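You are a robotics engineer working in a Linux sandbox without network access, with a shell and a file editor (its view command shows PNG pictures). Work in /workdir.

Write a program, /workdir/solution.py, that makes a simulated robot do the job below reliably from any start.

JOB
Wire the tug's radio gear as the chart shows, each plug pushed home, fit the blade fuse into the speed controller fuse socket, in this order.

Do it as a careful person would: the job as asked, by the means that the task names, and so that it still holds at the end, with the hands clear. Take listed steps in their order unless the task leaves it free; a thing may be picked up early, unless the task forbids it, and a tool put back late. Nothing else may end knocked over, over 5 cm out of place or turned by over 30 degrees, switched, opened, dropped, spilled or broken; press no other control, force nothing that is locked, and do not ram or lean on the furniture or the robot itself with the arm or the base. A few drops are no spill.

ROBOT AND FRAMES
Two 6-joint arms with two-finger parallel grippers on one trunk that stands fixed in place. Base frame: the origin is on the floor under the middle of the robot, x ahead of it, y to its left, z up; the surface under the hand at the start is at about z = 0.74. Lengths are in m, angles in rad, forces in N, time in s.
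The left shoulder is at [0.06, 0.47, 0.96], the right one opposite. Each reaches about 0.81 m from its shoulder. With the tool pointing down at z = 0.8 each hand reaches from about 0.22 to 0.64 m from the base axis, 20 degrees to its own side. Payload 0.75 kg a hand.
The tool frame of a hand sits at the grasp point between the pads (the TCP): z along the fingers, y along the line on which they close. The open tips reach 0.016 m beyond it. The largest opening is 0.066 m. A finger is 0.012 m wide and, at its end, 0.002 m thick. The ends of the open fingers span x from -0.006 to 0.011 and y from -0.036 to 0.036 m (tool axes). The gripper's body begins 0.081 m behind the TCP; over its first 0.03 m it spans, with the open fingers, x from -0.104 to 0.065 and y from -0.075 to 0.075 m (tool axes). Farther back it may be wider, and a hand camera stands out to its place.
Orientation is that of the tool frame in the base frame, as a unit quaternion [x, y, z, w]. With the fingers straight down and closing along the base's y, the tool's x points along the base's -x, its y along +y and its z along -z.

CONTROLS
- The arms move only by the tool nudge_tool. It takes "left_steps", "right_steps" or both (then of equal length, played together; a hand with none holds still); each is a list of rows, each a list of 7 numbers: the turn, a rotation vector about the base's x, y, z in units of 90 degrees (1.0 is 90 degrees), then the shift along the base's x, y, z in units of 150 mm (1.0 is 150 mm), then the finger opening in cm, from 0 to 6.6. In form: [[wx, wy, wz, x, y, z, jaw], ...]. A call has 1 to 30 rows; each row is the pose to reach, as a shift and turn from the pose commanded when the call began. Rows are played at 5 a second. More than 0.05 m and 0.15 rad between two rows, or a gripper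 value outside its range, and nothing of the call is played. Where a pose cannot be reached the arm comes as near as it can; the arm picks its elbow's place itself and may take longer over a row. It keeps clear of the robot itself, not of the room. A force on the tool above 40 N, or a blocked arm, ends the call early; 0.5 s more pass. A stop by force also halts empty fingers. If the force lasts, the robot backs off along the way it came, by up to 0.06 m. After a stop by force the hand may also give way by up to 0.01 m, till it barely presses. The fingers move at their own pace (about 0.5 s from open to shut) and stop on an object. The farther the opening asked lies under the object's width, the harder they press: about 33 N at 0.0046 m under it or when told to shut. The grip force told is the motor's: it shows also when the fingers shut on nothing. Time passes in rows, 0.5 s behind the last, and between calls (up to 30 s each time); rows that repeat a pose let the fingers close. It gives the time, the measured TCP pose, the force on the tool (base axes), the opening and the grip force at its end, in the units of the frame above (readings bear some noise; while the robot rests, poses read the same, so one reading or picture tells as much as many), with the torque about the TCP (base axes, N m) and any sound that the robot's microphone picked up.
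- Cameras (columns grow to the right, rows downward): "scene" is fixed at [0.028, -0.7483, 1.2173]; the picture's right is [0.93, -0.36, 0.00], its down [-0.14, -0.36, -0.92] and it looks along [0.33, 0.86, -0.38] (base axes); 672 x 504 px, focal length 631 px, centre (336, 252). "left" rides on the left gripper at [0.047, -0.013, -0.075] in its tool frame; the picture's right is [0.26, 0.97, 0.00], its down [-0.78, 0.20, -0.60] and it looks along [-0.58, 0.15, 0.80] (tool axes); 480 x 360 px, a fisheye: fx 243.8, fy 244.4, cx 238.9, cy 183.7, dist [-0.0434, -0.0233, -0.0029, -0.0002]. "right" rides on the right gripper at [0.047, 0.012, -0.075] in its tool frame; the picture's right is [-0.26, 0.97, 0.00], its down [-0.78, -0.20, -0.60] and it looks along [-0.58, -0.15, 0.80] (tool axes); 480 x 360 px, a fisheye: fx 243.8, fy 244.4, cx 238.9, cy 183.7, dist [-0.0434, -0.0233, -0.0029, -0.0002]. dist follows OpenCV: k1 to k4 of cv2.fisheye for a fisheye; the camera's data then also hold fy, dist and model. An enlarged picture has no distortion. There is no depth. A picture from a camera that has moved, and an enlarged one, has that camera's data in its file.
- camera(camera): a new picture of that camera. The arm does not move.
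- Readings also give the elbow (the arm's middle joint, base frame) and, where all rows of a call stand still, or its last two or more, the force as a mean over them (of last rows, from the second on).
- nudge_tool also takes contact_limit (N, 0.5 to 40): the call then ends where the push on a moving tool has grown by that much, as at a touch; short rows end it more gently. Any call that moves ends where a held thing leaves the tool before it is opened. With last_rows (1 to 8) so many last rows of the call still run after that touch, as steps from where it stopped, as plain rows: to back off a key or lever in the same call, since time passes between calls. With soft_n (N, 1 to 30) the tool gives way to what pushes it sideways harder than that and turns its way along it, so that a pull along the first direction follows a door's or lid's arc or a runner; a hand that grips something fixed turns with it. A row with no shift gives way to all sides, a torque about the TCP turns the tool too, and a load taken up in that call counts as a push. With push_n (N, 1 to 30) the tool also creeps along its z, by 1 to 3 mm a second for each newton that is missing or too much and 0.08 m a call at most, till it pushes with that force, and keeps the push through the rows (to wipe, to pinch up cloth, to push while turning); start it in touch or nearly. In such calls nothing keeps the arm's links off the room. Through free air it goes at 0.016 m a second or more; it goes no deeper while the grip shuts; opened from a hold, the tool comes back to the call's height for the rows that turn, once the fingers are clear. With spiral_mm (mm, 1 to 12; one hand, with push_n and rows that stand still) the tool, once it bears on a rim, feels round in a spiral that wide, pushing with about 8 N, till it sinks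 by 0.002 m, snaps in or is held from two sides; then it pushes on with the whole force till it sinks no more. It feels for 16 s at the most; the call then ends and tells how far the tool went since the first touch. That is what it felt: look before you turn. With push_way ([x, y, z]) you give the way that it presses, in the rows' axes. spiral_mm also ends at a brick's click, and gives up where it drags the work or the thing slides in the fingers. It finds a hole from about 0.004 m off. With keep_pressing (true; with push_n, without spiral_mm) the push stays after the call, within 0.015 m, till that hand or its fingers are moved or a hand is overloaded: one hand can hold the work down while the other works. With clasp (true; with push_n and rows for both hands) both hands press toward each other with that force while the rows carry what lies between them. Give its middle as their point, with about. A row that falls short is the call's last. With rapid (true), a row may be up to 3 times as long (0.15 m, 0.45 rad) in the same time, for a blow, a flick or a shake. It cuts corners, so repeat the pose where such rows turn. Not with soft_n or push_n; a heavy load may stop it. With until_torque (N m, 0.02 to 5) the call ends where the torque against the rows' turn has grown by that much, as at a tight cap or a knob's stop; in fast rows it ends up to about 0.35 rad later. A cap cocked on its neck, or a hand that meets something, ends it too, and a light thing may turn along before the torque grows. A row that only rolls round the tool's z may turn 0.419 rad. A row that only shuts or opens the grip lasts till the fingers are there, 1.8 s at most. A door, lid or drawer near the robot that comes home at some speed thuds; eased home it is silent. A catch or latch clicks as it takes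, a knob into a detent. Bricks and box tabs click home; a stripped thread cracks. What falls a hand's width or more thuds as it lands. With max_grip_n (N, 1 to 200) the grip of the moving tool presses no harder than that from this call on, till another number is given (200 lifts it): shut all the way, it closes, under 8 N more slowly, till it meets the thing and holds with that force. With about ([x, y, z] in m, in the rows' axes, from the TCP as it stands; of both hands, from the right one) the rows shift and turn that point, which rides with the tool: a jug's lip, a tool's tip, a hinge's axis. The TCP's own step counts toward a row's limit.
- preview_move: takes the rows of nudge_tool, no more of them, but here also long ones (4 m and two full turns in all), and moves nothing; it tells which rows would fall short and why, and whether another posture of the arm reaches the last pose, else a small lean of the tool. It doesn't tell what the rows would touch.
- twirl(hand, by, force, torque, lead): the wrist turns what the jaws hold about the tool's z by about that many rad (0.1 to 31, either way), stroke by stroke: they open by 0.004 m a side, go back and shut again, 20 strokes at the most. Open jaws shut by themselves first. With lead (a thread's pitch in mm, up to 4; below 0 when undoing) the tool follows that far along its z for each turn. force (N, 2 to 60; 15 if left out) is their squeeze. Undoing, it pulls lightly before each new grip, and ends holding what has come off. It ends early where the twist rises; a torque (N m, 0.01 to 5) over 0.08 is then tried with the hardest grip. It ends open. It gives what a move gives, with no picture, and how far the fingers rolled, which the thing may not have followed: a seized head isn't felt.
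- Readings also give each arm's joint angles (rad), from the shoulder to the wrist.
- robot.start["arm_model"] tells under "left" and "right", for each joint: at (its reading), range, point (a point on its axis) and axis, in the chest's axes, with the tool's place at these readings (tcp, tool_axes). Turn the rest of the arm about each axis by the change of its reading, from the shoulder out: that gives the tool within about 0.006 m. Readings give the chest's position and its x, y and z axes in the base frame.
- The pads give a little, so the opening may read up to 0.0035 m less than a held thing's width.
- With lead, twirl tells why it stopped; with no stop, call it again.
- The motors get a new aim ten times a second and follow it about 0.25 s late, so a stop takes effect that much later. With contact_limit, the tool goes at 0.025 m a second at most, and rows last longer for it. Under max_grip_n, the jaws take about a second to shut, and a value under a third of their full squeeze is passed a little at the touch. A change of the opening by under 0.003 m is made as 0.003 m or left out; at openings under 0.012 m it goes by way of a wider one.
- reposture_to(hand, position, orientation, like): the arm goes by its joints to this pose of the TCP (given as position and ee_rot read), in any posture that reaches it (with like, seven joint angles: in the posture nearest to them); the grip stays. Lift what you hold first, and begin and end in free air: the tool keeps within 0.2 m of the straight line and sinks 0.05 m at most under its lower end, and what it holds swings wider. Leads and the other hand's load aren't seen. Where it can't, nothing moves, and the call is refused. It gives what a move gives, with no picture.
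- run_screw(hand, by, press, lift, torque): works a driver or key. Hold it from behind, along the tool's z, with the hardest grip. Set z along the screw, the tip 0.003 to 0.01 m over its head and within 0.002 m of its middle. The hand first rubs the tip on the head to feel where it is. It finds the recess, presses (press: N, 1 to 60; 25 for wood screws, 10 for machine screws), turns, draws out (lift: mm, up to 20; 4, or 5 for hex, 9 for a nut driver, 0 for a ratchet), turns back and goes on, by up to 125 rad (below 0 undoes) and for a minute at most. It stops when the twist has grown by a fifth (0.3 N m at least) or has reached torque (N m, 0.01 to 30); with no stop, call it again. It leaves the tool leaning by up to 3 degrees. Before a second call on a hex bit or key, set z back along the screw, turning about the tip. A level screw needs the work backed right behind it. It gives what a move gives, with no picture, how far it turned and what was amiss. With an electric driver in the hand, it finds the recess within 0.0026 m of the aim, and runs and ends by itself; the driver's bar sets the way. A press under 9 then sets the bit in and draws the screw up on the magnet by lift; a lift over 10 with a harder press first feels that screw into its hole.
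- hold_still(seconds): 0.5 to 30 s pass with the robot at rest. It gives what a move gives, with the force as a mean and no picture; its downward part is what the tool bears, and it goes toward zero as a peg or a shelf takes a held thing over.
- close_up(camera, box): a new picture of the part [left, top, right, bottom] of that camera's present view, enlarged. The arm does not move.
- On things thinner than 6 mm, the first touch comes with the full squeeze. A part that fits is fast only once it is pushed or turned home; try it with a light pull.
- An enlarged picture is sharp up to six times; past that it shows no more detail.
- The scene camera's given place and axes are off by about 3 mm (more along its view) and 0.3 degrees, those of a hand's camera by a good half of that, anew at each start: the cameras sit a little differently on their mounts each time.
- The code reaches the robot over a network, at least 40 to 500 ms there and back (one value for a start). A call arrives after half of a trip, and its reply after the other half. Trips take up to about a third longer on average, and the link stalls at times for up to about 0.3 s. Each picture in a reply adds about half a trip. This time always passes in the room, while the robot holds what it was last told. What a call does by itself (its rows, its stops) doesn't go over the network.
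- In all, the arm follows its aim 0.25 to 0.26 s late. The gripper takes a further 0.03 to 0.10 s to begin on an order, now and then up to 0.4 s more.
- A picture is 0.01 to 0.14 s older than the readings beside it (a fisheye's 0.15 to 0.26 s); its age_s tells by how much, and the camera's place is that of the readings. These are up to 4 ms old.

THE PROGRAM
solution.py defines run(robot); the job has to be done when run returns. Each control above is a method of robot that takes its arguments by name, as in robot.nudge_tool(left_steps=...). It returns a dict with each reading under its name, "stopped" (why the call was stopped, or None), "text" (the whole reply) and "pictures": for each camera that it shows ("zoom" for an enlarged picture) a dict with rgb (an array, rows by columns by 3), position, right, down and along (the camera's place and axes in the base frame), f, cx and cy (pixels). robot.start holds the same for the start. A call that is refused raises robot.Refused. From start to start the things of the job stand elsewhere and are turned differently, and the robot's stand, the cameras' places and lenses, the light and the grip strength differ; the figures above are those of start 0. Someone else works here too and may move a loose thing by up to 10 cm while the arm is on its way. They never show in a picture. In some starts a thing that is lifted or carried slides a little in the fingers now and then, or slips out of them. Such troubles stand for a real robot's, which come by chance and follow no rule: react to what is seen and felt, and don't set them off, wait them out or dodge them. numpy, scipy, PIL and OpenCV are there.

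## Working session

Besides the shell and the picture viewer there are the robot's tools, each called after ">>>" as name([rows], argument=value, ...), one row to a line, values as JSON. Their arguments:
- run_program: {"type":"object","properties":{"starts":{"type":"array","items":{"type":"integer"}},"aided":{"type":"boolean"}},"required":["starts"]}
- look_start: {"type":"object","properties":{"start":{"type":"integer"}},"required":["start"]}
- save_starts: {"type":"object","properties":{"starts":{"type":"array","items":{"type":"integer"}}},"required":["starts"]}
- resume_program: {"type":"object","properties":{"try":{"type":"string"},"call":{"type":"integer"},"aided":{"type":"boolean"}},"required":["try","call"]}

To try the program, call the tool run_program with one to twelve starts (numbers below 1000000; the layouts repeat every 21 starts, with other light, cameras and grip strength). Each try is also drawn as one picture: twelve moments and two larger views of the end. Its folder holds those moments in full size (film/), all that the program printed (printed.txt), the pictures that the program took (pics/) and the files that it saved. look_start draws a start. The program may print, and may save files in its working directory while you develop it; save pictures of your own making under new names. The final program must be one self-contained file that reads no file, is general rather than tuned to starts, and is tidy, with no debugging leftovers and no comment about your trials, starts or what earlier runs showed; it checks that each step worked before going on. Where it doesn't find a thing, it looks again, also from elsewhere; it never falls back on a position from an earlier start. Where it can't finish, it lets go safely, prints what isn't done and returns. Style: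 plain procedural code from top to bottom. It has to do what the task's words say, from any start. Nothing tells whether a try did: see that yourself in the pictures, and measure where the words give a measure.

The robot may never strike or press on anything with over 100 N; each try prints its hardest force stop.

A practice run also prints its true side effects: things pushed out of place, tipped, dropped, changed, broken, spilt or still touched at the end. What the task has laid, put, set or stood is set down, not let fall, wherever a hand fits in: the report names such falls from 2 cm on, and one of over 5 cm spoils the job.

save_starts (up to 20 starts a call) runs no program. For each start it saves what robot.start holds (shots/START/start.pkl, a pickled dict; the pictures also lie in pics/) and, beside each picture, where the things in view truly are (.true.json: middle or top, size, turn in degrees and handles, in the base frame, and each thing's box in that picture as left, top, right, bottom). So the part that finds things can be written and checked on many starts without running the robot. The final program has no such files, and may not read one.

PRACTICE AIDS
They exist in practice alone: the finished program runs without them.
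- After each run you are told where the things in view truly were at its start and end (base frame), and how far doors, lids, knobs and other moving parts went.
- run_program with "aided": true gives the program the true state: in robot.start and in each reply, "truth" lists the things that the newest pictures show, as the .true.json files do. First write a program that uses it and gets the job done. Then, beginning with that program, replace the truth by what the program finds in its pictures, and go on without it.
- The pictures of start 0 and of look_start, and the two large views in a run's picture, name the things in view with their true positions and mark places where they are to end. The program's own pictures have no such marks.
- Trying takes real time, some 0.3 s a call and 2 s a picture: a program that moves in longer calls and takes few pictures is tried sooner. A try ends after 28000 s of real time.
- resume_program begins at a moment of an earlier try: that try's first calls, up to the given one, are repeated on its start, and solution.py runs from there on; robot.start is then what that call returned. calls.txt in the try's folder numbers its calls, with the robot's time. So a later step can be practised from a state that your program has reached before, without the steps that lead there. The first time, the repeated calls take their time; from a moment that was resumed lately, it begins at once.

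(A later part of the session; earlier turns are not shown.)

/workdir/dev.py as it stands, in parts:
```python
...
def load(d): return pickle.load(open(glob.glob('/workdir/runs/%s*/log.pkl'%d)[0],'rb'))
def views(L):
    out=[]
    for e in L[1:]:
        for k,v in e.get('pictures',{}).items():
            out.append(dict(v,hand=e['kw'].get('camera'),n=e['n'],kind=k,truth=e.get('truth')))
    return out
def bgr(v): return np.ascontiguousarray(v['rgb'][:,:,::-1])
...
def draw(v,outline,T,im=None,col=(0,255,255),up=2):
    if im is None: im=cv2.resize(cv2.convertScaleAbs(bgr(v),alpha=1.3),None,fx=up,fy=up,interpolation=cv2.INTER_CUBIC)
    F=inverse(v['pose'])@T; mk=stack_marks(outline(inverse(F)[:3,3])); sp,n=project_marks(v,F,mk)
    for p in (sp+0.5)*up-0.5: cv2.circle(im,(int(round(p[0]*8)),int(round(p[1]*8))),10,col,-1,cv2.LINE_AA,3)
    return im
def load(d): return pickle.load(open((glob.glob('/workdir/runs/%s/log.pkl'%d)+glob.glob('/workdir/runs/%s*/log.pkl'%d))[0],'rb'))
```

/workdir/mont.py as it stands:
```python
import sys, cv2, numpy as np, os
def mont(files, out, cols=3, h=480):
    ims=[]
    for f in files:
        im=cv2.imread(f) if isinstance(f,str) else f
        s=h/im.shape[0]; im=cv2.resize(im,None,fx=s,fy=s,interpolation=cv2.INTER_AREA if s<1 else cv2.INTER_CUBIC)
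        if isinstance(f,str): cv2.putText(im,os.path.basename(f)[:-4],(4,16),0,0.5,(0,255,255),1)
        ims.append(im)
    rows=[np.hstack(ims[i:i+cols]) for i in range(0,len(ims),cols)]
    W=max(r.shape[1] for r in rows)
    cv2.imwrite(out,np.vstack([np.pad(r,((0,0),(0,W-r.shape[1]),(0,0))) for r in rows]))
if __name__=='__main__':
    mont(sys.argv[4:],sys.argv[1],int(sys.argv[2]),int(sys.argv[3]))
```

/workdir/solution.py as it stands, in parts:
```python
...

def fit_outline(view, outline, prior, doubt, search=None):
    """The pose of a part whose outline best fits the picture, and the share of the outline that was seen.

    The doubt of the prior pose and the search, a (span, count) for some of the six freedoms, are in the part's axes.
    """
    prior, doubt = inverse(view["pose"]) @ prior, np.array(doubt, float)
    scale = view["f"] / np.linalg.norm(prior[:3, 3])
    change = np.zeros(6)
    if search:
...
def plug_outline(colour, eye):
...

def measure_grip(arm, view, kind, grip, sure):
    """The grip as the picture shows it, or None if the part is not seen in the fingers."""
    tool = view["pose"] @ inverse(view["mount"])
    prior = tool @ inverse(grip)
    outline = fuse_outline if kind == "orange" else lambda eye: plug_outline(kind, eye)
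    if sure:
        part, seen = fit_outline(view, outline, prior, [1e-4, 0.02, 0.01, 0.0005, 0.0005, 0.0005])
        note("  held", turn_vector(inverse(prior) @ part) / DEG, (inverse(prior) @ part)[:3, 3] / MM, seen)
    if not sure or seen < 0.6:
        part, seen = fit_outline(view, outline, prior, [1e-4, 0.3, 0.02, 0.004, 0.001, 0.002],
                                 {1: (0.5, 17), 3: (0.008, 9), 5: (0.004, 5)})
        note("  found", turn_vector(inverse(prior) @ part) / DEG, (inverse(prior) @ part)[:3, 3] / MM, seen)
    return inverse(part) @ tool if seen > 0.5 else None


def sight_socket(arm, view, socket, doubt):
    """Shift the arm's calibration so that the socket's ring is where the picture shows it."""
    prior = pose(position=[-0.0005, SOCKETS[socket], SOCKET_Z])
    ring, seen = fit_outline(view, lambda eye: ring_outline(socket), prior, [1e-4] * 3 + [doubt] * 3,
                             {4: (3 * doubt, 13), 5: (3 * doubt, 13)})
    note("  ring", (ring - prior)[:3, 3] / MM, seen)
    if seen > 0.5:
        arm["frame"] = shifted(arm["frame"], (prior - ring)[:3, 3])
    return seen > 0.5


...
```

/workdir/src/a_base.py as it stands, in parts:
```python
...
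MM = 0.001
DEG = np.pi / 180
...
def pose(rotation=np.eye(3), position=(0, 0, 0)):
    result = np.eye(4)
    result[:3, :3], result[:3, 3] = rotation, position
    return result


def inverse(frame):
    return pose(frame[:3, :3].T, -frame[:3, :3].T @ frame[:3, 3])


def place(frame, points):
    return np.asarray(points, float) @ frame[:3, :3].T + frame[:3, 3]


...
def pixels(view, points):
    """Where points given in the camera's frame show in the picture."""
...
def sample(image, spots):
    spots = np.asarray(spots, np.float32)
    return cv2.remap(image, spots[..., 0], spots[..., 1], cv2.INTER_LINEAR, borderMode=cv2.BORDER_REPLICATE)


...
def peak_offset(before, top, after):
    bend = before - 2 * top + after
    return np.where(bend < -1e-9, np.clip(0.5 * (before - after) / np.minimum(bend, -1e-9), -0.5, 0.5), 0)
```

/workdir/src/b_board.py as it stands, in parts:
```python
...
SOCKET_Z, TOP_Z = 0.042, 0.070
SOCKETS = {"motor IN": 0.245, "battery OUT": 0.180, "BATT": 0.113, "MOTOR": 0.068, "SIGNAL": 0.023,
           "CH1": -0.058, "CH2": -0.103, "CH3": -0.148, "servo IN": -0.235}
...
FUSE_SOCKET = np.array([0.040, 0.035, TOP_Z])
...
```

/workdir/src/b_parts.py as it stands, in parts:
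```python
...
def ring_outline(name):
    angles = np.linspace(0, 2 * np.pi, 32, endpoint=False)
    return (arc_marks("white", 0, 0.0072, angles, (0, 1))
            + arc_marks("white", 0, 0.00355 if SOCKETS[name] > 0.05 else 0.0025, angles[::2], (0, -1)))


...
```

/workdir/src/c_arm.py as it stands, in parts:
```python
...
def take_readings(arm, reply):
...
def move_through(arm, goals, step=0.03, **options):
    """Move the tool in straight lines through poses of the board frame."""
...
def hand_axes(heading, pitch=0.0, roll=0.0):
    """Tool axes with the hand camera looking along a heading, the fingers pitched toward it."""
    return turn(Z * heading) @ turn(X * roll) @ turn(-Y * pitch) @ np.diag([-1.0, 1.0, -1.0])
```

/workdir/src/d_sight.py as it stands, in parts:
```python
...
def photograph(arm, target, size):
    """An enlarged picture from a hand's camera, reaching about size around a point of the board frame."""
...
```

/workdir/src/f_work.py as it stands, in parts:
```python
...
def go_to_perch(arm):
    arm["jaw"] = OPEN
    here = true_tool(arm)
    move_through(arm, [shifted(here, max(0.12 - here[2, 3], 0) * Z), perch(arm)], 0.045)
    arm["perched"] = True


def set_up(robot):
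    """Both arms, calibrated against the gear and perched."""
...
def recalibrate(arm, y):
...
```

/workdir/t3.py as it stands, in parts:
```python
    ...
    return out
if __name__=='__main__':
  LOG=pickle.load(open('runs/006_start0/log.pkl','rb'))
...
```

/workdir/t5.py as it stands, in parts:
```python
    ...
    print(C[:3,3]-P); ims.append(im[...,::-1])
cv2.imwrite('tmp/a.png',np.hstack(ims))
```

>>> resume_program(try="020_start0", call=102, aided=true)

```text
start 0: the program ran to its end; ended at 212 s after 28 calls; force stops 1, the hardest at 40 N; side effects: rg red lead b is still touched; picture: runs/021_start0/film.png
truly, at the start (base frame, m): red lead middle [0.445, 0.166, 0.743]; red plug middle [0.407, 0.292, 0.747], turned 14.0 degrees; red plug middle [0.483, 0.04, 0.747], turned -3.0 degrees; yellow lead middle [0.265, 0.017, 0.743]; yellow plug middle [0.269, 0.199, 0.747], turned -8.0 degrees; yellow plug middle [0.261, -0.164, 0.747], turned -5.0 degrees; blue lead middle [0.448, -0.134, 0.743]; blue plug middle [0.421, 0.013, 0.746], turned -169.0 degrees; blue plug middle [0.474, -0.28, 0.746], turned 10.0 degrees; green lead middle [0.304, -0.076, 0.743]; green plug middle [0.282, 0.101, 0.746], turned 7.0 degrees; green plug middle [0.327, -0.254, 0.746], turned -172.0 degrees; blade fuse middle [0.345, 0.21, 0.744], turned 31.0 degrees; propeller nozzle middle [0.315, -0.41, 0.758], turned -90.0 degrees; new propeller middle [0.455, -0.4, 0.757], turned -90.0 degrees
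truly, at the end (base frame, m): red lead middle [0.398, 0.16, 0.76]; red plug middle [0.417, 0.237, 0.748], turned 104.0 degrees; red plug middle [0.5, 0.113, 0.782], turned 93.0 degrees; yellow lead middle [0.265, 0.017, 0.743]; yellow plug middle [0.269, 0.199, 0.747], turned -8.0 degrees; yellow plug middle [0.261, -0.164, 0.747], turned -5.0 degrees; blue lead middle [0.385, -0.051, 0.757]; blue plug middle [0.407, 0.054, 0.747], turned 130.0 degrees; blue plug middle [0.496, -0.103, 0.781], turned 82.0 degrees; green lead middle [0.304, -0.076, 0.743]; green plug middle [0.282, 0.101, 0.746], turned 7.0 degrees; green plug middle [0.327, -0.254, 0.746], turned -172.0 degrees; blade fuse middle [0.336, 0.222, 0.744], turned 37.0 degrees; wiring chart middle [0.754, 0.063, 0.873], turned -87.0 degrees
File "solution.py", line 1236, in run
    main(Rec(robot))
    ~~~~^^^^^^^^^^^^
  File "solution.py", line 1162, in main
    if pick_up(move, seated) and plug_in(move, seated):
                                 ~~~~~~~^^^^^^^^^^^^^^
  File "solution.py", line 1111, in plug_in
    done = push_home(arm, home, grip, kind)
  File "solution.py", line 1194, in push_home
    raise SystemError
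SystemError
```

```bash
cd /workdir; ./last
```

```text
runs/021_start0
[102] ENTER red BATT roll -8.0
[104]   push 0 [-7.  -0.4  0.2] [ -1.5   3.5  -1.9   1.1   1.  -10.2] [-10.2, 7.9, 4.4]
[105]     truth-est [-1.   0.4  2.3] at [-23. 113.  43.] tilt 88 est 89.9
[106]   push 1 [-5.9 -0.2  0.4] [-2.3  1.2 -2.9  2.8  0.3 -6. ] [-17.2, 12.6, 2.6]
[107]   push 1 [-5.8 -0.2  0.4] [ 0.5  1.  -2.1 -2.   2.4  1.6] [-10.9, 7.0, 5.0]
[108]     truth-est [-1.2  0.2  2.1] at [-22. 113.  43.] tilt 88 est 89.9
[109]   push 2 [-5.4 -0.2  0.4] [-0.4  1.  -2.  -0.1  1.   1.6] [-13.8, 9.1, 4.2]
[110]   push 3 [-4.9 -0.4  0.4] [-0.9  0.9 -1.6  2.2 -0.6 -2.2] [-21.2, 12.7, 3.2]
[111]     truth-est [-1.1  0.4  2.1] at [-21. 113.  43.] tilt 88 est 89.9
[112]   push 4 [-4.7 -0.4  0.4] [-0.7  1.4 -2.9  1.7  3.1  0.3] [-19.6, 11.8, 3.9]
[113]   push 5 [-4.  -0.5  0.4] [-0.6  2.  -3.9 -0.   1.9  1.3] [-21.3, 13.5, 4.0]
[114]     truth-est [-1.   0.5  2.1] at [-20. 113.  43.] tilt 88 est 89.8
[115]   push 5 [-3.3 -0.5  0.2] [-0.9  2.1 -3.4  0.3  1.2 -1. ] [-25.3, 15.5, 3.0]
[116]   push 5 [-3.1 -0.5  0.2] [-0.7  1.4 -2.9  1.9  3.  -1.9] [-25.9, 14.8, 3.3]
[117]     truth-est [-0.9  0.5  2.3] at [-19. 113.  43.] tilt 88 est 89.7
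[118]   push 6 [-3.  -0.5  0.2] [-0.   0.3 -0.5 -0.2  0.3  2.1] [-4.3, -3.4, 5.2]
[119]   push 7 [-3.  -0.4  0.1] [-0.3 -0.1  0.5  0.6 -0.5 -4.6] [-7.0, -1.5, 3.7]
[120]     truth-est [-1.   0.4  2.4] at [-19. 113.  43.] tilt 88 est 89.7
[121]   push 8 [-2.9 -0.5  0.1] [ 0.   0.5 -0.9  0.   0.4  0. ] [-23.0, 11.9, 0.9]
[122]   push 9 [-2.9 -0.5  0.1] [-0.9  0.1 -0.4  3.4  0.4  1.2] [-11.3, 0.3, 1.1]
[123]     truth-est [-1.1  0.5  2.4] at [-19. 113.  43.] tilt 88 est 89.6
[124]   push 10 [-2.8 -0.6  0.1] [ 0.6 -0.4  1.  -2.1 -2.1  3.8] [-18.8, 5.9, -0.4]
[125]   push 11 [-2.4 -0.7  0.3] [-0.4  0.8 -2.4  0.4  1.5 -2.7] [-27.2, 14.1, 1.2]
[126]     truth-est [-1.6  0.7  2.2] at [-19. 113.  43.] tilt 88 est 89.7
[127]    <127> None ['heard: snap']
[127]   push 12 [ 0.3 -0.6  0.2] [-4.1  4.4 -7.8  3.3 -0.9 -6. ] [-22.8, 9.6, 0.4]
[128]     truth-est [-1.3  0.6  2.3] at [-16. 113.  43.] tilt 89 est 89.8
[130]     truth-est [-0.7  0.3  1.4] at [-15. 113.  42.] tilt 89 est 89.9
Traceback (most recent call last):
  File "solution.py", line 1236, in run
    main(Rec(robot))
    ~~~~^^^^^^^^^^^^
  File "solution.py", line 1162, in main
    if pick_up(move, seated) and plug_in(move, seated):
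                                 ~~~~~~~^^^^^^^^^^^^^^
  File "solution.py", line 1111, in plug_in
    done = push_home(arm, home, grip, kind)
  File "solution.py", line 1194, in push_home
    raise SystemError
SystemError

real 42 s
```

```bash
cd /workdir; cat > rp.py <<'EOF'
"""Offline replay of a logged run with the run's own solution.py; hooks collect the fits."""
import pickle, numpy as np, glob
def replay(run, upto=None, patch=None):
    src = open('/workdir/runs/%s/solution.py' % run).read()
    G = {'__name__': 'sol'}
    exec(src, G)
    L = pickle.load(open('/workdir/runs/%s/log.pkl' % run, 'rb'))
    G['REPLAY'] = (run, len(L) if upto is None else upto)
    fits = []
    old = G['fit_outline']
    def hook(view, outline, prior, doubt, search=None):
        res = old(view, outline, prior, doubt, search)
        import sys
        f = sys._getframe(1)
        fits.append(dict(n=len(G['LOG']) - 1, view={k: v for k, v in view.items()}, prior=prior, doubt=doubt, search=search, pose=res[0], seen=res[1],
                         who=f.f_code.co_name, args={k: v for k, v in f.f_locals.items() if k in ('kind', 'colour', 'socket', 'grip')}, truth=G['LOG'][-1].get('truth')))
        return res
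    G['fit_outline'] = hook
    class R:
        start = L[0]
        def __getattr__(s, n): raise SystemExit
    if patch: patch(G)
    try: G['main'](G['Rec'](R()))
    except (SystemExit, SystemError): pass
    return fits, G
if __name__ == '__main__':
    import sys
    for run in sys.argv[1:]:
        fits, G = replay(run)
        keep = [f for f in fits if f['who'] in ('measure_grip', 'sight_socket')]
        pickle.dump(keep, open('/workdir/tmp/fits_%s.pkl' % run, 'wb'))
        print(run, len(fits), len(keep))
EOF
time python3 rp.py 020_start0 020_start13 020_start20
./py - <<'EOF'
from dev import *
ims=[]
for run in ('020_start0','020_start13','020_start20'):
    for f in pickle.load(open('tmp/fits_%s.pkl'%run,'rb')):
        if f['who']=='measure_grip' and f['search']:
            k=f['args']['kind']; im=draw(f['view'],lambda e:plug_outline(k,e),f['pose'],up=1)
            cv2.putText(im,'%s %d %.2f'%(run[4:],f['n'],f['seen']),(5,20),0,0.6,(255,255,255),2); ims.append(im)
print(len(ims),ims[0].shape)
h=min(i.shape[0] for i in ims); ims=[cv2.resize(i,(480,480)) for i in ims][:9]
while len(ims)%3: ims.append(ims[0]*0)
cv2.imwrite('tmp/a.png',np.vstack([np.hstack(ims[i:i+3]) for i in range(0,len(ims),3)]))
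EOF
```

```text
020_start0 0 0
020_start13 0 0
020_start20 0 0
real	0m0.634s
user	0m0.631s
sys	0m0.120s
Traceback (most recent call last):
  File "<stdin>", line 8, in <module>
IndexError: list index out of range
```

View /workdir/tmp/a.png

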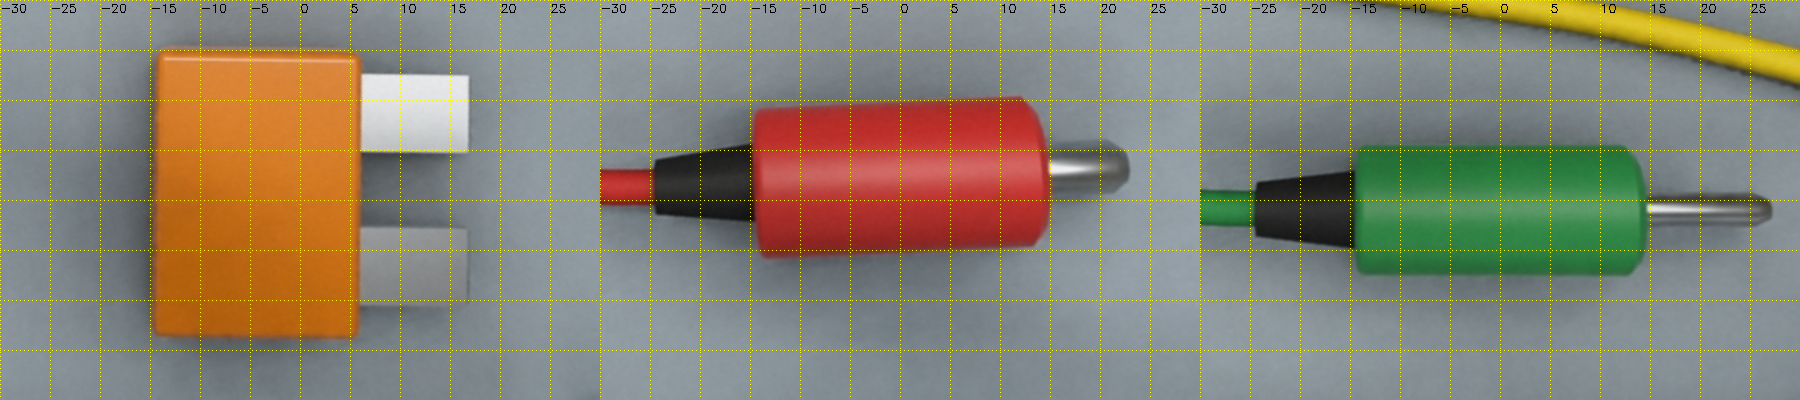

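```bash
cd /workdir; sed -i 's/        start = L\[0\]/        start = L[0]; Refused = Exception/' rp.py
time python3 rp.py 020_start0 020_start13 020_start20
cat >> dev.py <<'EOF'
def sheet(ims, cols, size=420, out='tmp/a.png'):
    ims=[cv2.resize(i,(size,int(size*ims[0].shape[0]/ims[0].shape[1])),interpolation=cv2.INTER_AREA) for i in ims]
    while len(ims)%cols: ims.append(ims[0]*0)
    cv2.imwrite(out,np.vstack([np.hstack(ims[i:i+cols]) for i in range(0,len(ims),cols)]))
def label(im,text):
    s=im.shape[1]/700; cv2.putText(im,text,(5,int(30*s)),0,0.9*s,(255,255,255),max(1,int(2*s))); return im
EOF
./py - <<'EOF'
from dev import *
ims=[]
for run in ('020_start0','020_start13','020_start20'):
    for f in pickle.load(open('tmp/fits_%s.pkl'%run,'rb')):
        if f['who']=='measure_grip' and f['search']:
            k=f['args']['kind']; im=draw(f['view'],lambda e:plug_outline(k,e),f['pose'],up=1)
            ims.append(label(im,'%s %d %.2f'%(run[4:],f['n'],f['seen'])))
print(len(ims),ims[0].shape)
sheet(ims[:12],4,450)
EOF
```

```text
020_start0 65 14
020_start13 59 3
020_start20 32 8
10 (480, 480, 3)
real	0m18.666s
user	0m17.653s
sys	0m1.731s
```

View /workdir/tmp/a.png

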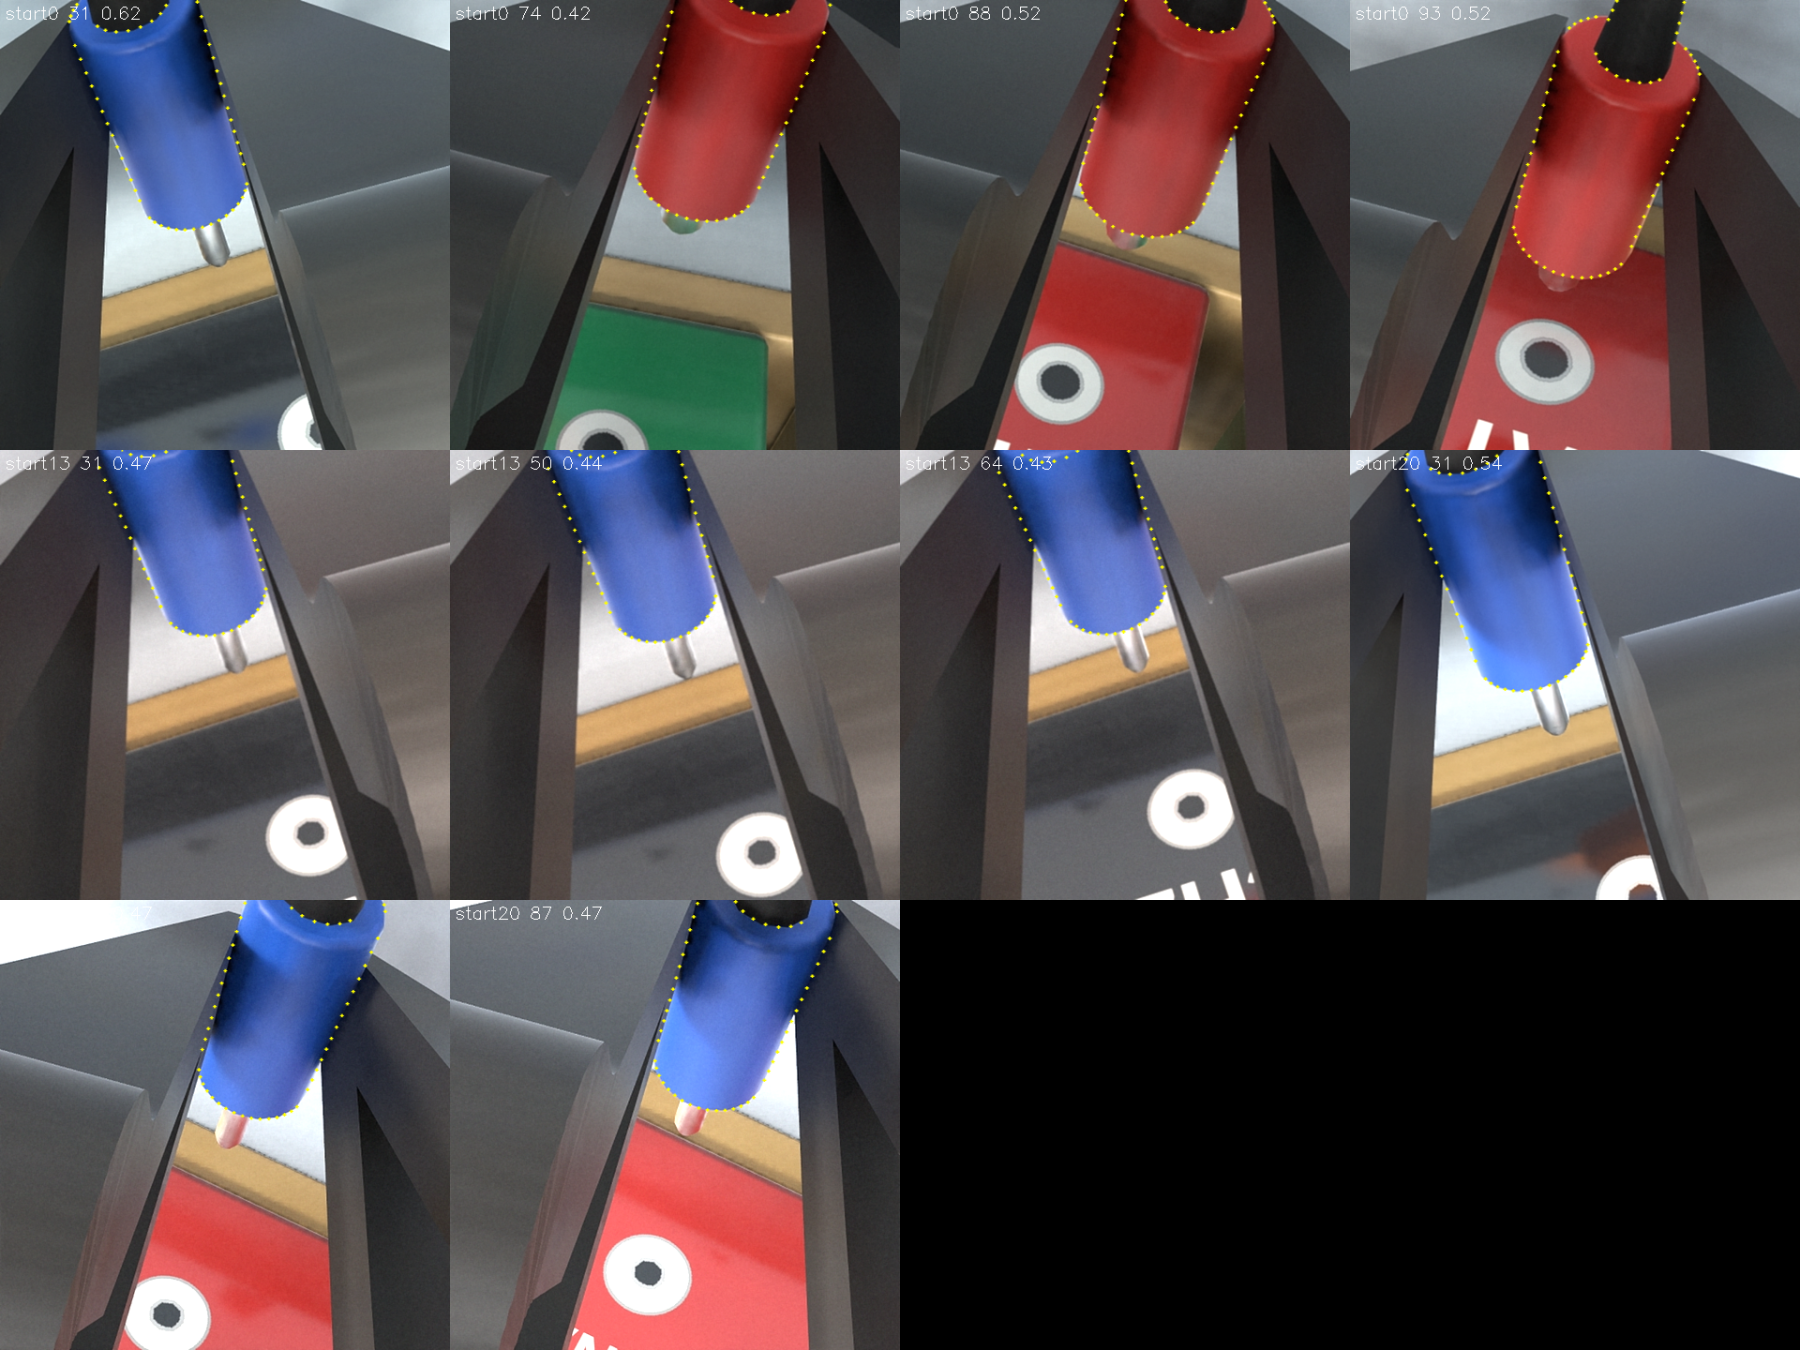

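```bash
cd /workdir; ./py - <<'EOF'
from dev import *
ims=[]
for run in ('020_start0','020_start13','020_start20'):
    for f in pickle.load(open('tmp/fits_%s.pkl'%run,'rb')):
        if f['who']=='sight_socket':
            k=f['args']['socket']; v=f['view']
            im=cv2.resize(bgr(v),None,fx=4,fy=4,interpolation=cv2.INTER_CUBIC)
            im=draw(v,lambda e:ring_outline(k),f['pose'],im=im,up=4)
            c=pixels(v,place(inverse(v['pose']),f['pose'][:3,3]))*4
            im=cv2.getRectSubPix(im,(560,560),tuple(c.astype(float)))
            ims.append(label(im,'%s %d %.2f f%d'%(run[4:],f['n'],f['seen'],v['f'])))
print(len(ims),ims[0].shape)
sheet(ims[:9],3,560)
EOF
```

```text
9 (560, 560, 3)
```

View /workdir/tmp/a.png

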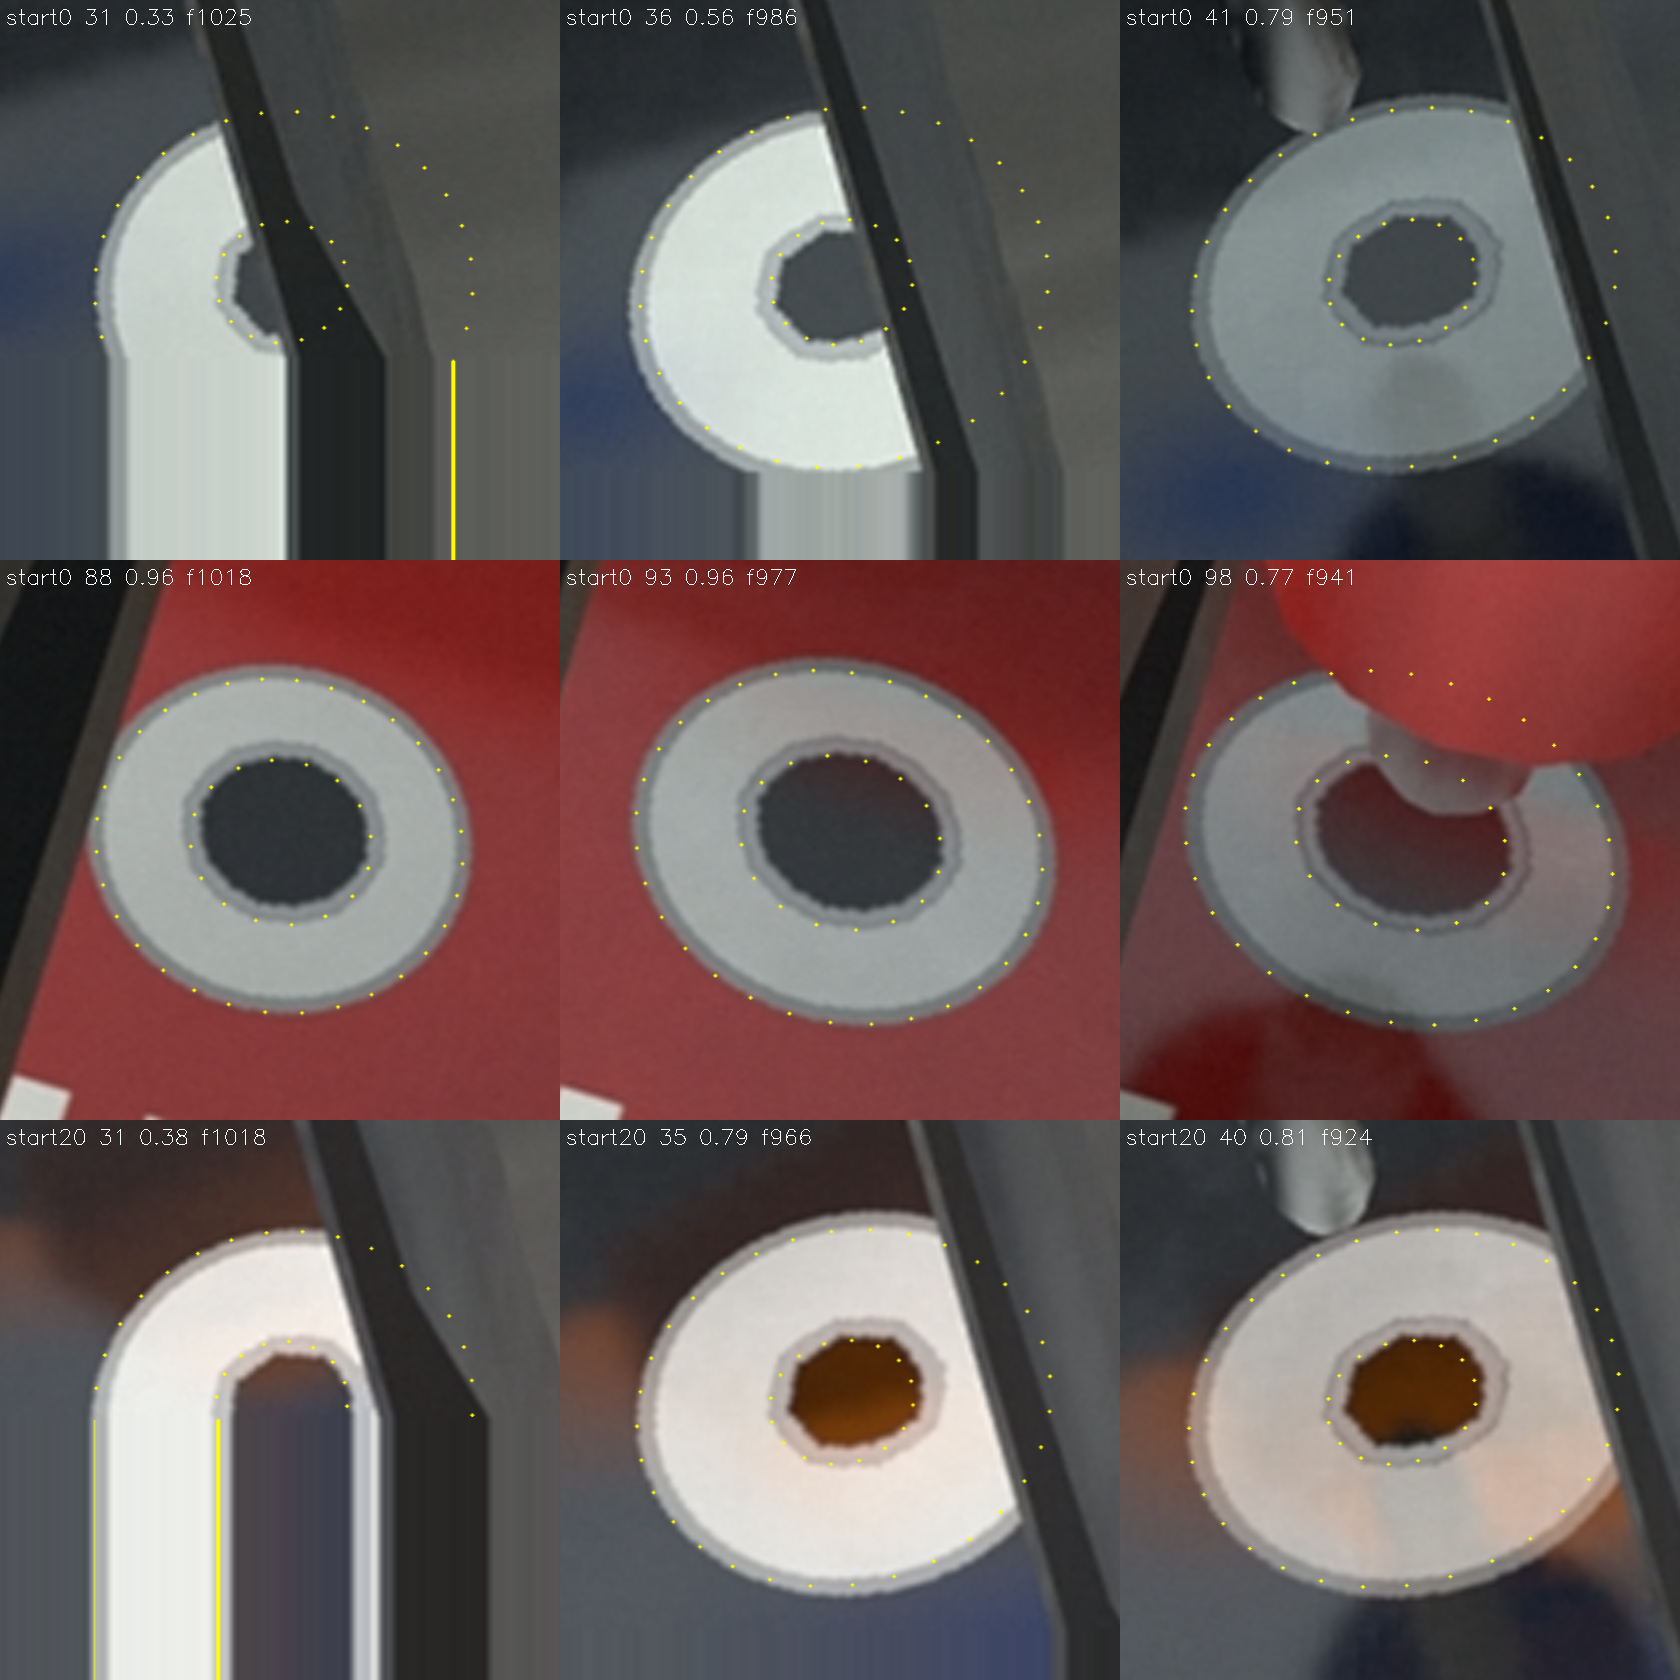

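```bash
cd /workdir; cat > x9.py <<'EOF'
def main(robot):
    arms = set_up(robot)
    out = []
    for arm, y, names in ((arms[0], 0.113, ('battery OUT', 'BATT', 'MOTOR', 'SIGNAL')), (arms[1], -0.103, ('CH1', 'CH2', 'CH3'))):
        for x, z in ((-0.07, 0.075), (-0.05, 0.09)):
            move_through(arm, [pose(hand_axes(0, 25 * DEG), [x, y, z])])
            hold = robot.hold_still(seconds=1)
            take_readings(arm, hold)
            wide = recalibrate(arm, y)
            wide = recalibrate(arm, y)
            for name in names:
                v = photograph(arm, np.array([0, SOCKETS[name], SOCKET_Z]), 0.012)
                out.append((name, v, wide))
        go_to_perch(arm)
    arm = arms[0]
    for x, z in ((0.0, 0.13), (0.035, 0.11)):
        move_through(arm, [pose(hand_axes(0, 40 * DEG, -15 * DEG), [x - 0.03, 0.06, z])])
        wide = recalibrate(arm, 0.04)
        out.append(('fuse', photograph(arm, FUSE_SOCKET, 0.025), wide))
    go_to_perch(arm)
    pickle.dump(out, open('cal.pkl', 'wb'))
EOF
./mk x9.py
```

```text
(no output)
```

>>> run_program(starts=[0,2], aided=true)

```text
start 0: the program ran to its end; ended at 73 s after 53 calls; force stops 0; side effects: none; picture: runs/022_start0/film.png
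truly, at the start (base frame, m): red lead middle [0.445, 0.166, 0.743]; red plug middle [0.407, 0.292, 0.747], turned 14.0 degrees; red plug middle [0.483, 0.04, 0.747], turned -3.0 degrees; yellow lead middle [0.265, 0.017, 0.743]; yellow plug middle [0.269, 0.199, 0.747], turned -8.0 degrees; yellow plug middle [0.261, -0.164, 0.747], turned -5.0 degrees; blue lead middle [0.448, -0.134, 0.743]; blue plug middle [0.421, 0.013, 0.746], turned -169.0 degrees; blue plug middle [0.474, -0.28, 0.746], turned 10.0 degrees; green lead middle [0.304, -0.076, 0.743]; green plug middle [0.282, 0.101, 0.746], turned 7.0 degrees; green plug middle [0.327, -0.254, 0.746], turned -172.0 degrees; blade fuse middle [0.345, 0.21, 0.744], turned 31.0 degrees; propeller nozzle middle [0.315, -0.41, 0.758], turned -90.0 degrees; new propeller middle [0.455, -0.4, 0.757], turned -90.0 degrees
truly, at the end (base frame, m): red lead middle [0.445, 0.166, 0.743]; red plug middle [0.407, 0.292, 0.747], turned 14.0 degrees; red plug middle [0.483, 0.04, 0.747], turned -3.0 degrees; yellow lead middle [0.265, 0.017, 0.743]; yellow plug middle [0.269, 0.199, 0.747], turned -8.0 degrees; yellow plug middle [0.261, -0.164, 0.747], turned -5.0 degrees; blue lead middle [0.448, -0.134, 0.743]; blue plug middle [0.421, 0.013, 0.746], turned -169.0 degrees; blue plug middle [0.474, -0.28, 0.746], turned 10.0 degrees; green lead middle [0.304, -0.076, 0.743]; green plug middle [0.282, 0.101, 0.746], turned 7.0 degrees; green plug middle [0.327, -0.254, 0.746], turned -172.0 degrees; blade fuse middle [0.345, 0.21, 0.744], turned 31.0 degrees; speed controller fuse socket middle [0.555, 0.035, 0.802], turned 90.0 degrees

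start 2: the program ran to its end; ended at 77 s after 53 calls; force stops 0; side effects: none; picture: runs/022_start2/film.png
truly, at the start (base frame, m): red lead middle [0.395, 0.165, 0.743]; red plug middle [0.41, 0.295, 0.747], turned -9.0 degrees; red plug middle [0.406, 0.034, 0.747], turned -167.0 degrees; yellow lead middle [0.266, 0.167, 0.743]; yellow plug middle [0.295, 0.347, 0.747], turned -16.0 degrees; yellow plug middle [0.237, -0.012, 0.747], turned -13.0 degrees; blue lead middle [0.434, -0.042, 0.743]; blue plug middle [0.476, 0.101, 0.746], turned 164.0 degrees; blue plug middle [0.391, -0.185, 0.746], turned -17.0 degrees; green lead middle [0.348, -0.004, 0.743]; green plug middle [0.312, 0.17, 0.746], turned -158.0 degrees; green plug middle [0.342, -0.18, 0.746], turned -8.0 degrees; blade fuse middle [0.357, 0.309, 0.744], turned 138.0 degrees
truly, at the end (base frame, m): red lead middle [0.395, 0.165, 0.743]; red plug middle [0.41, 0.295, 0.747], turned -9.0 degrees; red plug middle [0.406, 0.034, 0.747], turned -167.0 degrees; yellow lead middle [0.266, 0.167, 0.743]; yellow plug middle [0.295, 0.347, 0.747], turned -16.0 degrees; yellow plug middle [0.237, -0.012, 0.747], turned -13.0 degrees; blue lead middle [0.434, -0.042, 0.743]; blue plug middle [0.476, 0.101, 0.746], turned 164.0 degrees; blue plug middle [0.391, -0.185, 0.746], turned -17.0 degrees; green lead middle [0.348, -0.004, 0.743]; green plug middle [0.312, 0.17, 0.746], turned -158.0 degrees; green plug middle [0.342, -0.18, 0.746], turned -8.0 degrees; blade fuse middle [0.357, 0.309, 0.744], turned 138.0 degrees; speed controller fuse socket middle [0.555, 0.035, 0.802], turned 90.0 degrees
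```

```bash
cd /workdir; ./last 2 | grep calib | cut -c1-90; cat > t13.py <<'EOF'
from dev import *
ims=[]
for run in ('022_start0','022_start2'):
    for name,v,wide in pickle.load(open('runs/%s/cal.pkl'%run,'rb')):
        if name=='fuse':
            u,w=np.meshgrid(np.arange(-30,30,0.1),np.arange(-30,30,0.1))
            P=FUSE_SOCKET+MM*(u[...,None]*-Y+w[...,None]*-X)
            im=sample(bgr(v),pixels(v,place(inverse(v['pose']),P)))
            for k in range(0,600,50): im[k,::4]=(0,255,255); im[::4,k]=(0,255,255)
            ims.append(im); continue
        c=np.array([0,SOCKETS[name],SOCKET_Z]); ang=np.linspace(0,2*np.pi,120,endpoint=False); r=np.arange(1.5,8.5,0.02)
        for it in range(4):
            P=c+MM*r[None,:,None]*np.stack([0*ang,np.cos(ang),np.sin(ang)],-1)[:,None]
            S=sample(v['image'],pixels(v,place(inverse(v['pose']),P)))
            g=np.linalg.norm(np.gradient(cv2.GaussianBlur(S,(0,0),2),axis=1),axis=2)
            m=g.mean(0)
            sh=np.array([np.argmax([ (np.roll(gi,-k)*m).sum() for k in range(-40,41)])-40 for gi in g])*0.02
            A=np.c_[np.cos(ang),np.sin(ang),np.ones(120)]; sol=np.linalg.lstsq(A,sh,rcond=None)[0]
            c=c+MM*np.r_[0,sol[:2]]
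        pk=[i for i in range(3,len(r)-3) if m[i]==m[max(0,i-8):i+9].max() and m[i]>0.12*m.max()]
        print(run[4:],name.ljust(12),'f%d'%v['f'],np.round((c-[0,SOCKETS[name],SOCKET_Z])[1:]/MM,2),np.round([r[i]+0.02*peak_offset(m[i-1],m[i],m[i+1]) for i in pk],2))
sheet(ims,2,600)
EOF
./py t13.py
```

```text
[7] calib left True [ 1.9 -1.  -0.6] [-0.5192 -0.0031 -0.74  ]
[13] calib right False [ 0.1 -1.3 -2.5] [-0.5165  0.0042 -0.7407]
[17] calib left True [ 0.8  0.  -1.7] [-0.5178 -0.004  -0.7403]
[18] calib left True [ 0.6  0.1 -1.9] [-0.5175 -0.0043 -0.7402]
[25] calib left False [ 0.6  0.1 -1.9] [-0.5175 -0.0043 -0.7402]
[26] calib left False [ 0.6  0.1 -1.9] [-0.5175 -0.0043 -0.7402]
[34] calib right True [ 0.6 -0.9 -2.2] [-0.5149  0.0028 -0.7408]
[35] calib right True [ 0.6 -0.8 -2.2] [-0.5148  0.0028 -0.7407]
[41] calib right True [ 0.8 -1.2 -2.2] [-0.5148  0.0031 -0.7413]
[42] calib right True [ 0.8 -1.3 -2.2] [-0.5149  0.0032 -0.7414]
[48] calib left True [ 1.3  0.6 -1.1] [-0.5196 -0.001  -0.7393]
[51] calib left True [ 1.3  0.5 -1. ] [-0.5195 -0.0007 -0.7393]
[7] calib left True [-0.7 -2.2  3.7] [-0.5161 -0.0024 -0.7407]
[13] calib right False [-2.5  2.1  4.9] [-0.5247  0.0042 -0.7403]
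[17] calib left True [ 0.2 -1.   4.1] [-0.5165 -0.0024 -0.739 ]
[18] calib left True [ 0.2 -0.8  4.2] [-0.5164 -0.0024 -0.7387]
[25] calib left False [ 0.2 -0.8  4.2] [-0.5164 -0.0024 -0.7387]
[26] calib left False [ 0.2 -0.8  4.2] [-0.5164 -0.0024 -0.7387]
[34] calib right True [-2.3  1.2  6. ] [-0.5205  0.0024 -0.7397]
[35] calib right True [-2.2  1.1  6.1] [-0.5204  0.0025 -0.7397]
[41] calib right True [-2.4  0.4  5.9] [-0.5206  0.003  -0.7399]
[42] calib right True [-2.4  0.3  5.9] [-0.5206  0.0029 -0.7399]
[48] calib left True [ 0.6 -0.1  4.4] [-0.5181 -0.0035 -0.7387]
[51] calib left True [ 0.6 -0.4  4.4] [-0.5186 -0.0036 -0.7387]
start0 battery OUT  f1790 [ 0.37 -0.1 ] [3.26 4.01 6.95 7.55]
start0 BATT         f1790 [0.24 0.03] [3.24 3.96 6.86 7.46]
start0 MOTOR        f1674 [ 0.04 -0.23] [4.05 4.79 7.71 8.29]
start0 SIGNAL       f1160 [-0.49 -0.65] [1.72 2.04 2.3  2.61 2.85 3.1  3.36 3.75 3.96 4.46 5.34 6.59 6.86 7.23 7.53 7.84]
start0 battery OUT  f1767 [-0.04  0.2 ] [1.6  1.94 2.32 2.63 3.12 3.55 3.87 4.3  4.86 5.13 5.71 6.15 6.91 7.62 7.92 8.15]
start0 BATT         f1790 [-0.06 -0.22] [3.24 3.97 6.83 7.43]
start0 MOTOR        f1701 [0.67 0.28] [3.52 4.26 7.04 7.65]
start0 SIGNAL       f1158 [-0.82 -0.73] [3.83 6.07 6.61 7.16 7.43 8.07 8.36]
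start0 CH1          f1667 [0.75 0.09] [3.62 4.1  5.38 6.25 6.79 8.17]
start0 CH2          f1790 [-0.14  0.01] [2.26 3.   6.89 7.5 ]
start0 CH3          f1790 [0.03 0.04] [2.27 3.02 6.95 7.55]
start0 CH1          f1719 [-0.15  0.28] [2.58 3.3  7.27 7.79]
start0 CH2          f1790 [0.04 0.08] [2.25 3.   6.87 7.49]
start0 CH3          f1790 [ 0.1  -0.04] [2.26 3.01 7.35]
start2 battery OUT  f1790 [ 0.28 -0.19] [3.25 4.01 6.96 7.57]
start2 BATT         f1790 [ 0.16 -0.07] [3.29 4.02 6.94 7.55]
start2 MOTOR        f1737 [0.19 0.05] [3.28 4.01 6.95 7.57]
start2 SIGNAL       f1246 [ 0.07 -0.18] [1.72 2.35 2.65 3.3  3.6  3.96 4.46 4.76 5.04 5.31 5.71 6.34 6.75 7.31 7.59 8.34]
start2 battery OUT  f1771 [-0.03 -0.18] [1.76 2.19 2.48 2.93 3.33 3.76 4.05 4.51 5.07 5.44 5.72 6.5  6.88 7.13 7.65 7.94 8.18]
start2 BATT         f1790 [ 0.21 -0.34] [3.32 4.17 6.96 7.58]
start2 MOTOR        f1684 [ 0.35 -0.27] [3.21 3.95 6.89 7.51]
start2 SIGNAL       f1139 [-0.18 -0.26] [2.34 3.11 6.73 7.27]
start2 CH1          f1631 [0.35 0.08] [5.78 7.67 8.24]
start2 CH2          f1790 [-0.1   0.03] [2.25 3.01 6.9  7.52]
start2 CH3          f1790 [0.14 0.13] [2.25 3.02 6.96 7.56]
start2 CH1          f1694 [0.3  0.04] [2.19 2.78 3.47 7.51 8.04]
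start2 CH2          f1790 [-0.05  0.06] [2.24 3.   6.9  7.5 ]
start2 CH3          f1790 [0.11 0.09] [2.24 3.01 7.53]
```

View /workdir/tmp/a.png

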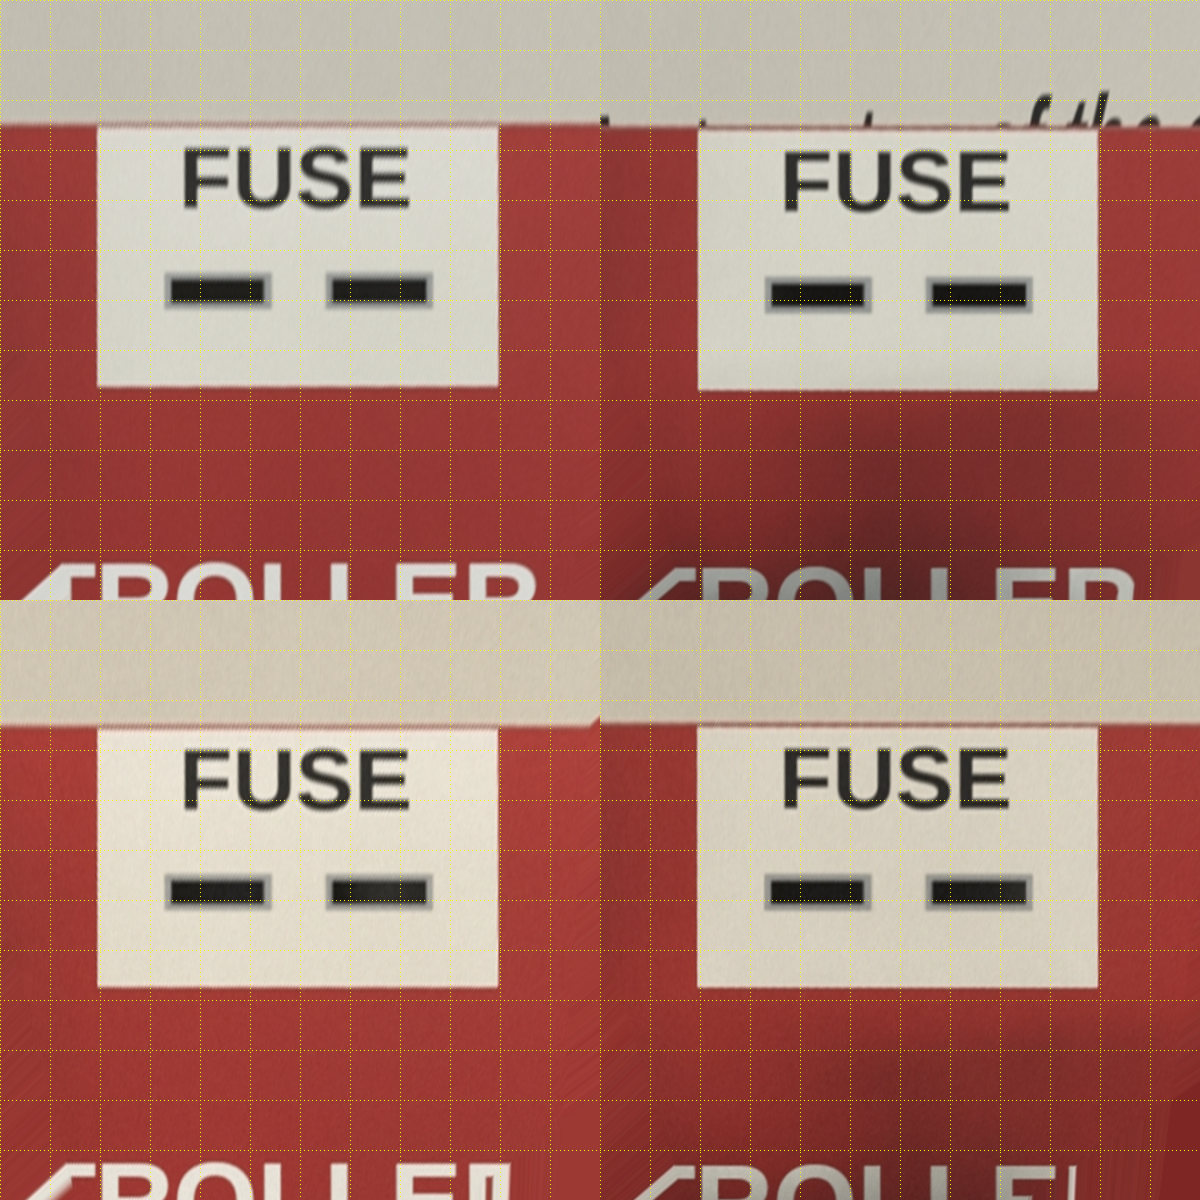

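```bash
cd /workdir; ./py - <<'EOF'
from dev import *
L=load('022_start0'); V={v['n']:v for v in views(L)}
L2=load('020_start0'); V2={v['n']:v for v in views(L2)}
sheet([label(bgr(V[n]).copy(),str(n)) for n in (5,7,11,13,25,34)]+[bgr(V2[56]),bgr(V2[114])],4,450)
EOF
```

```text
(no output)
```

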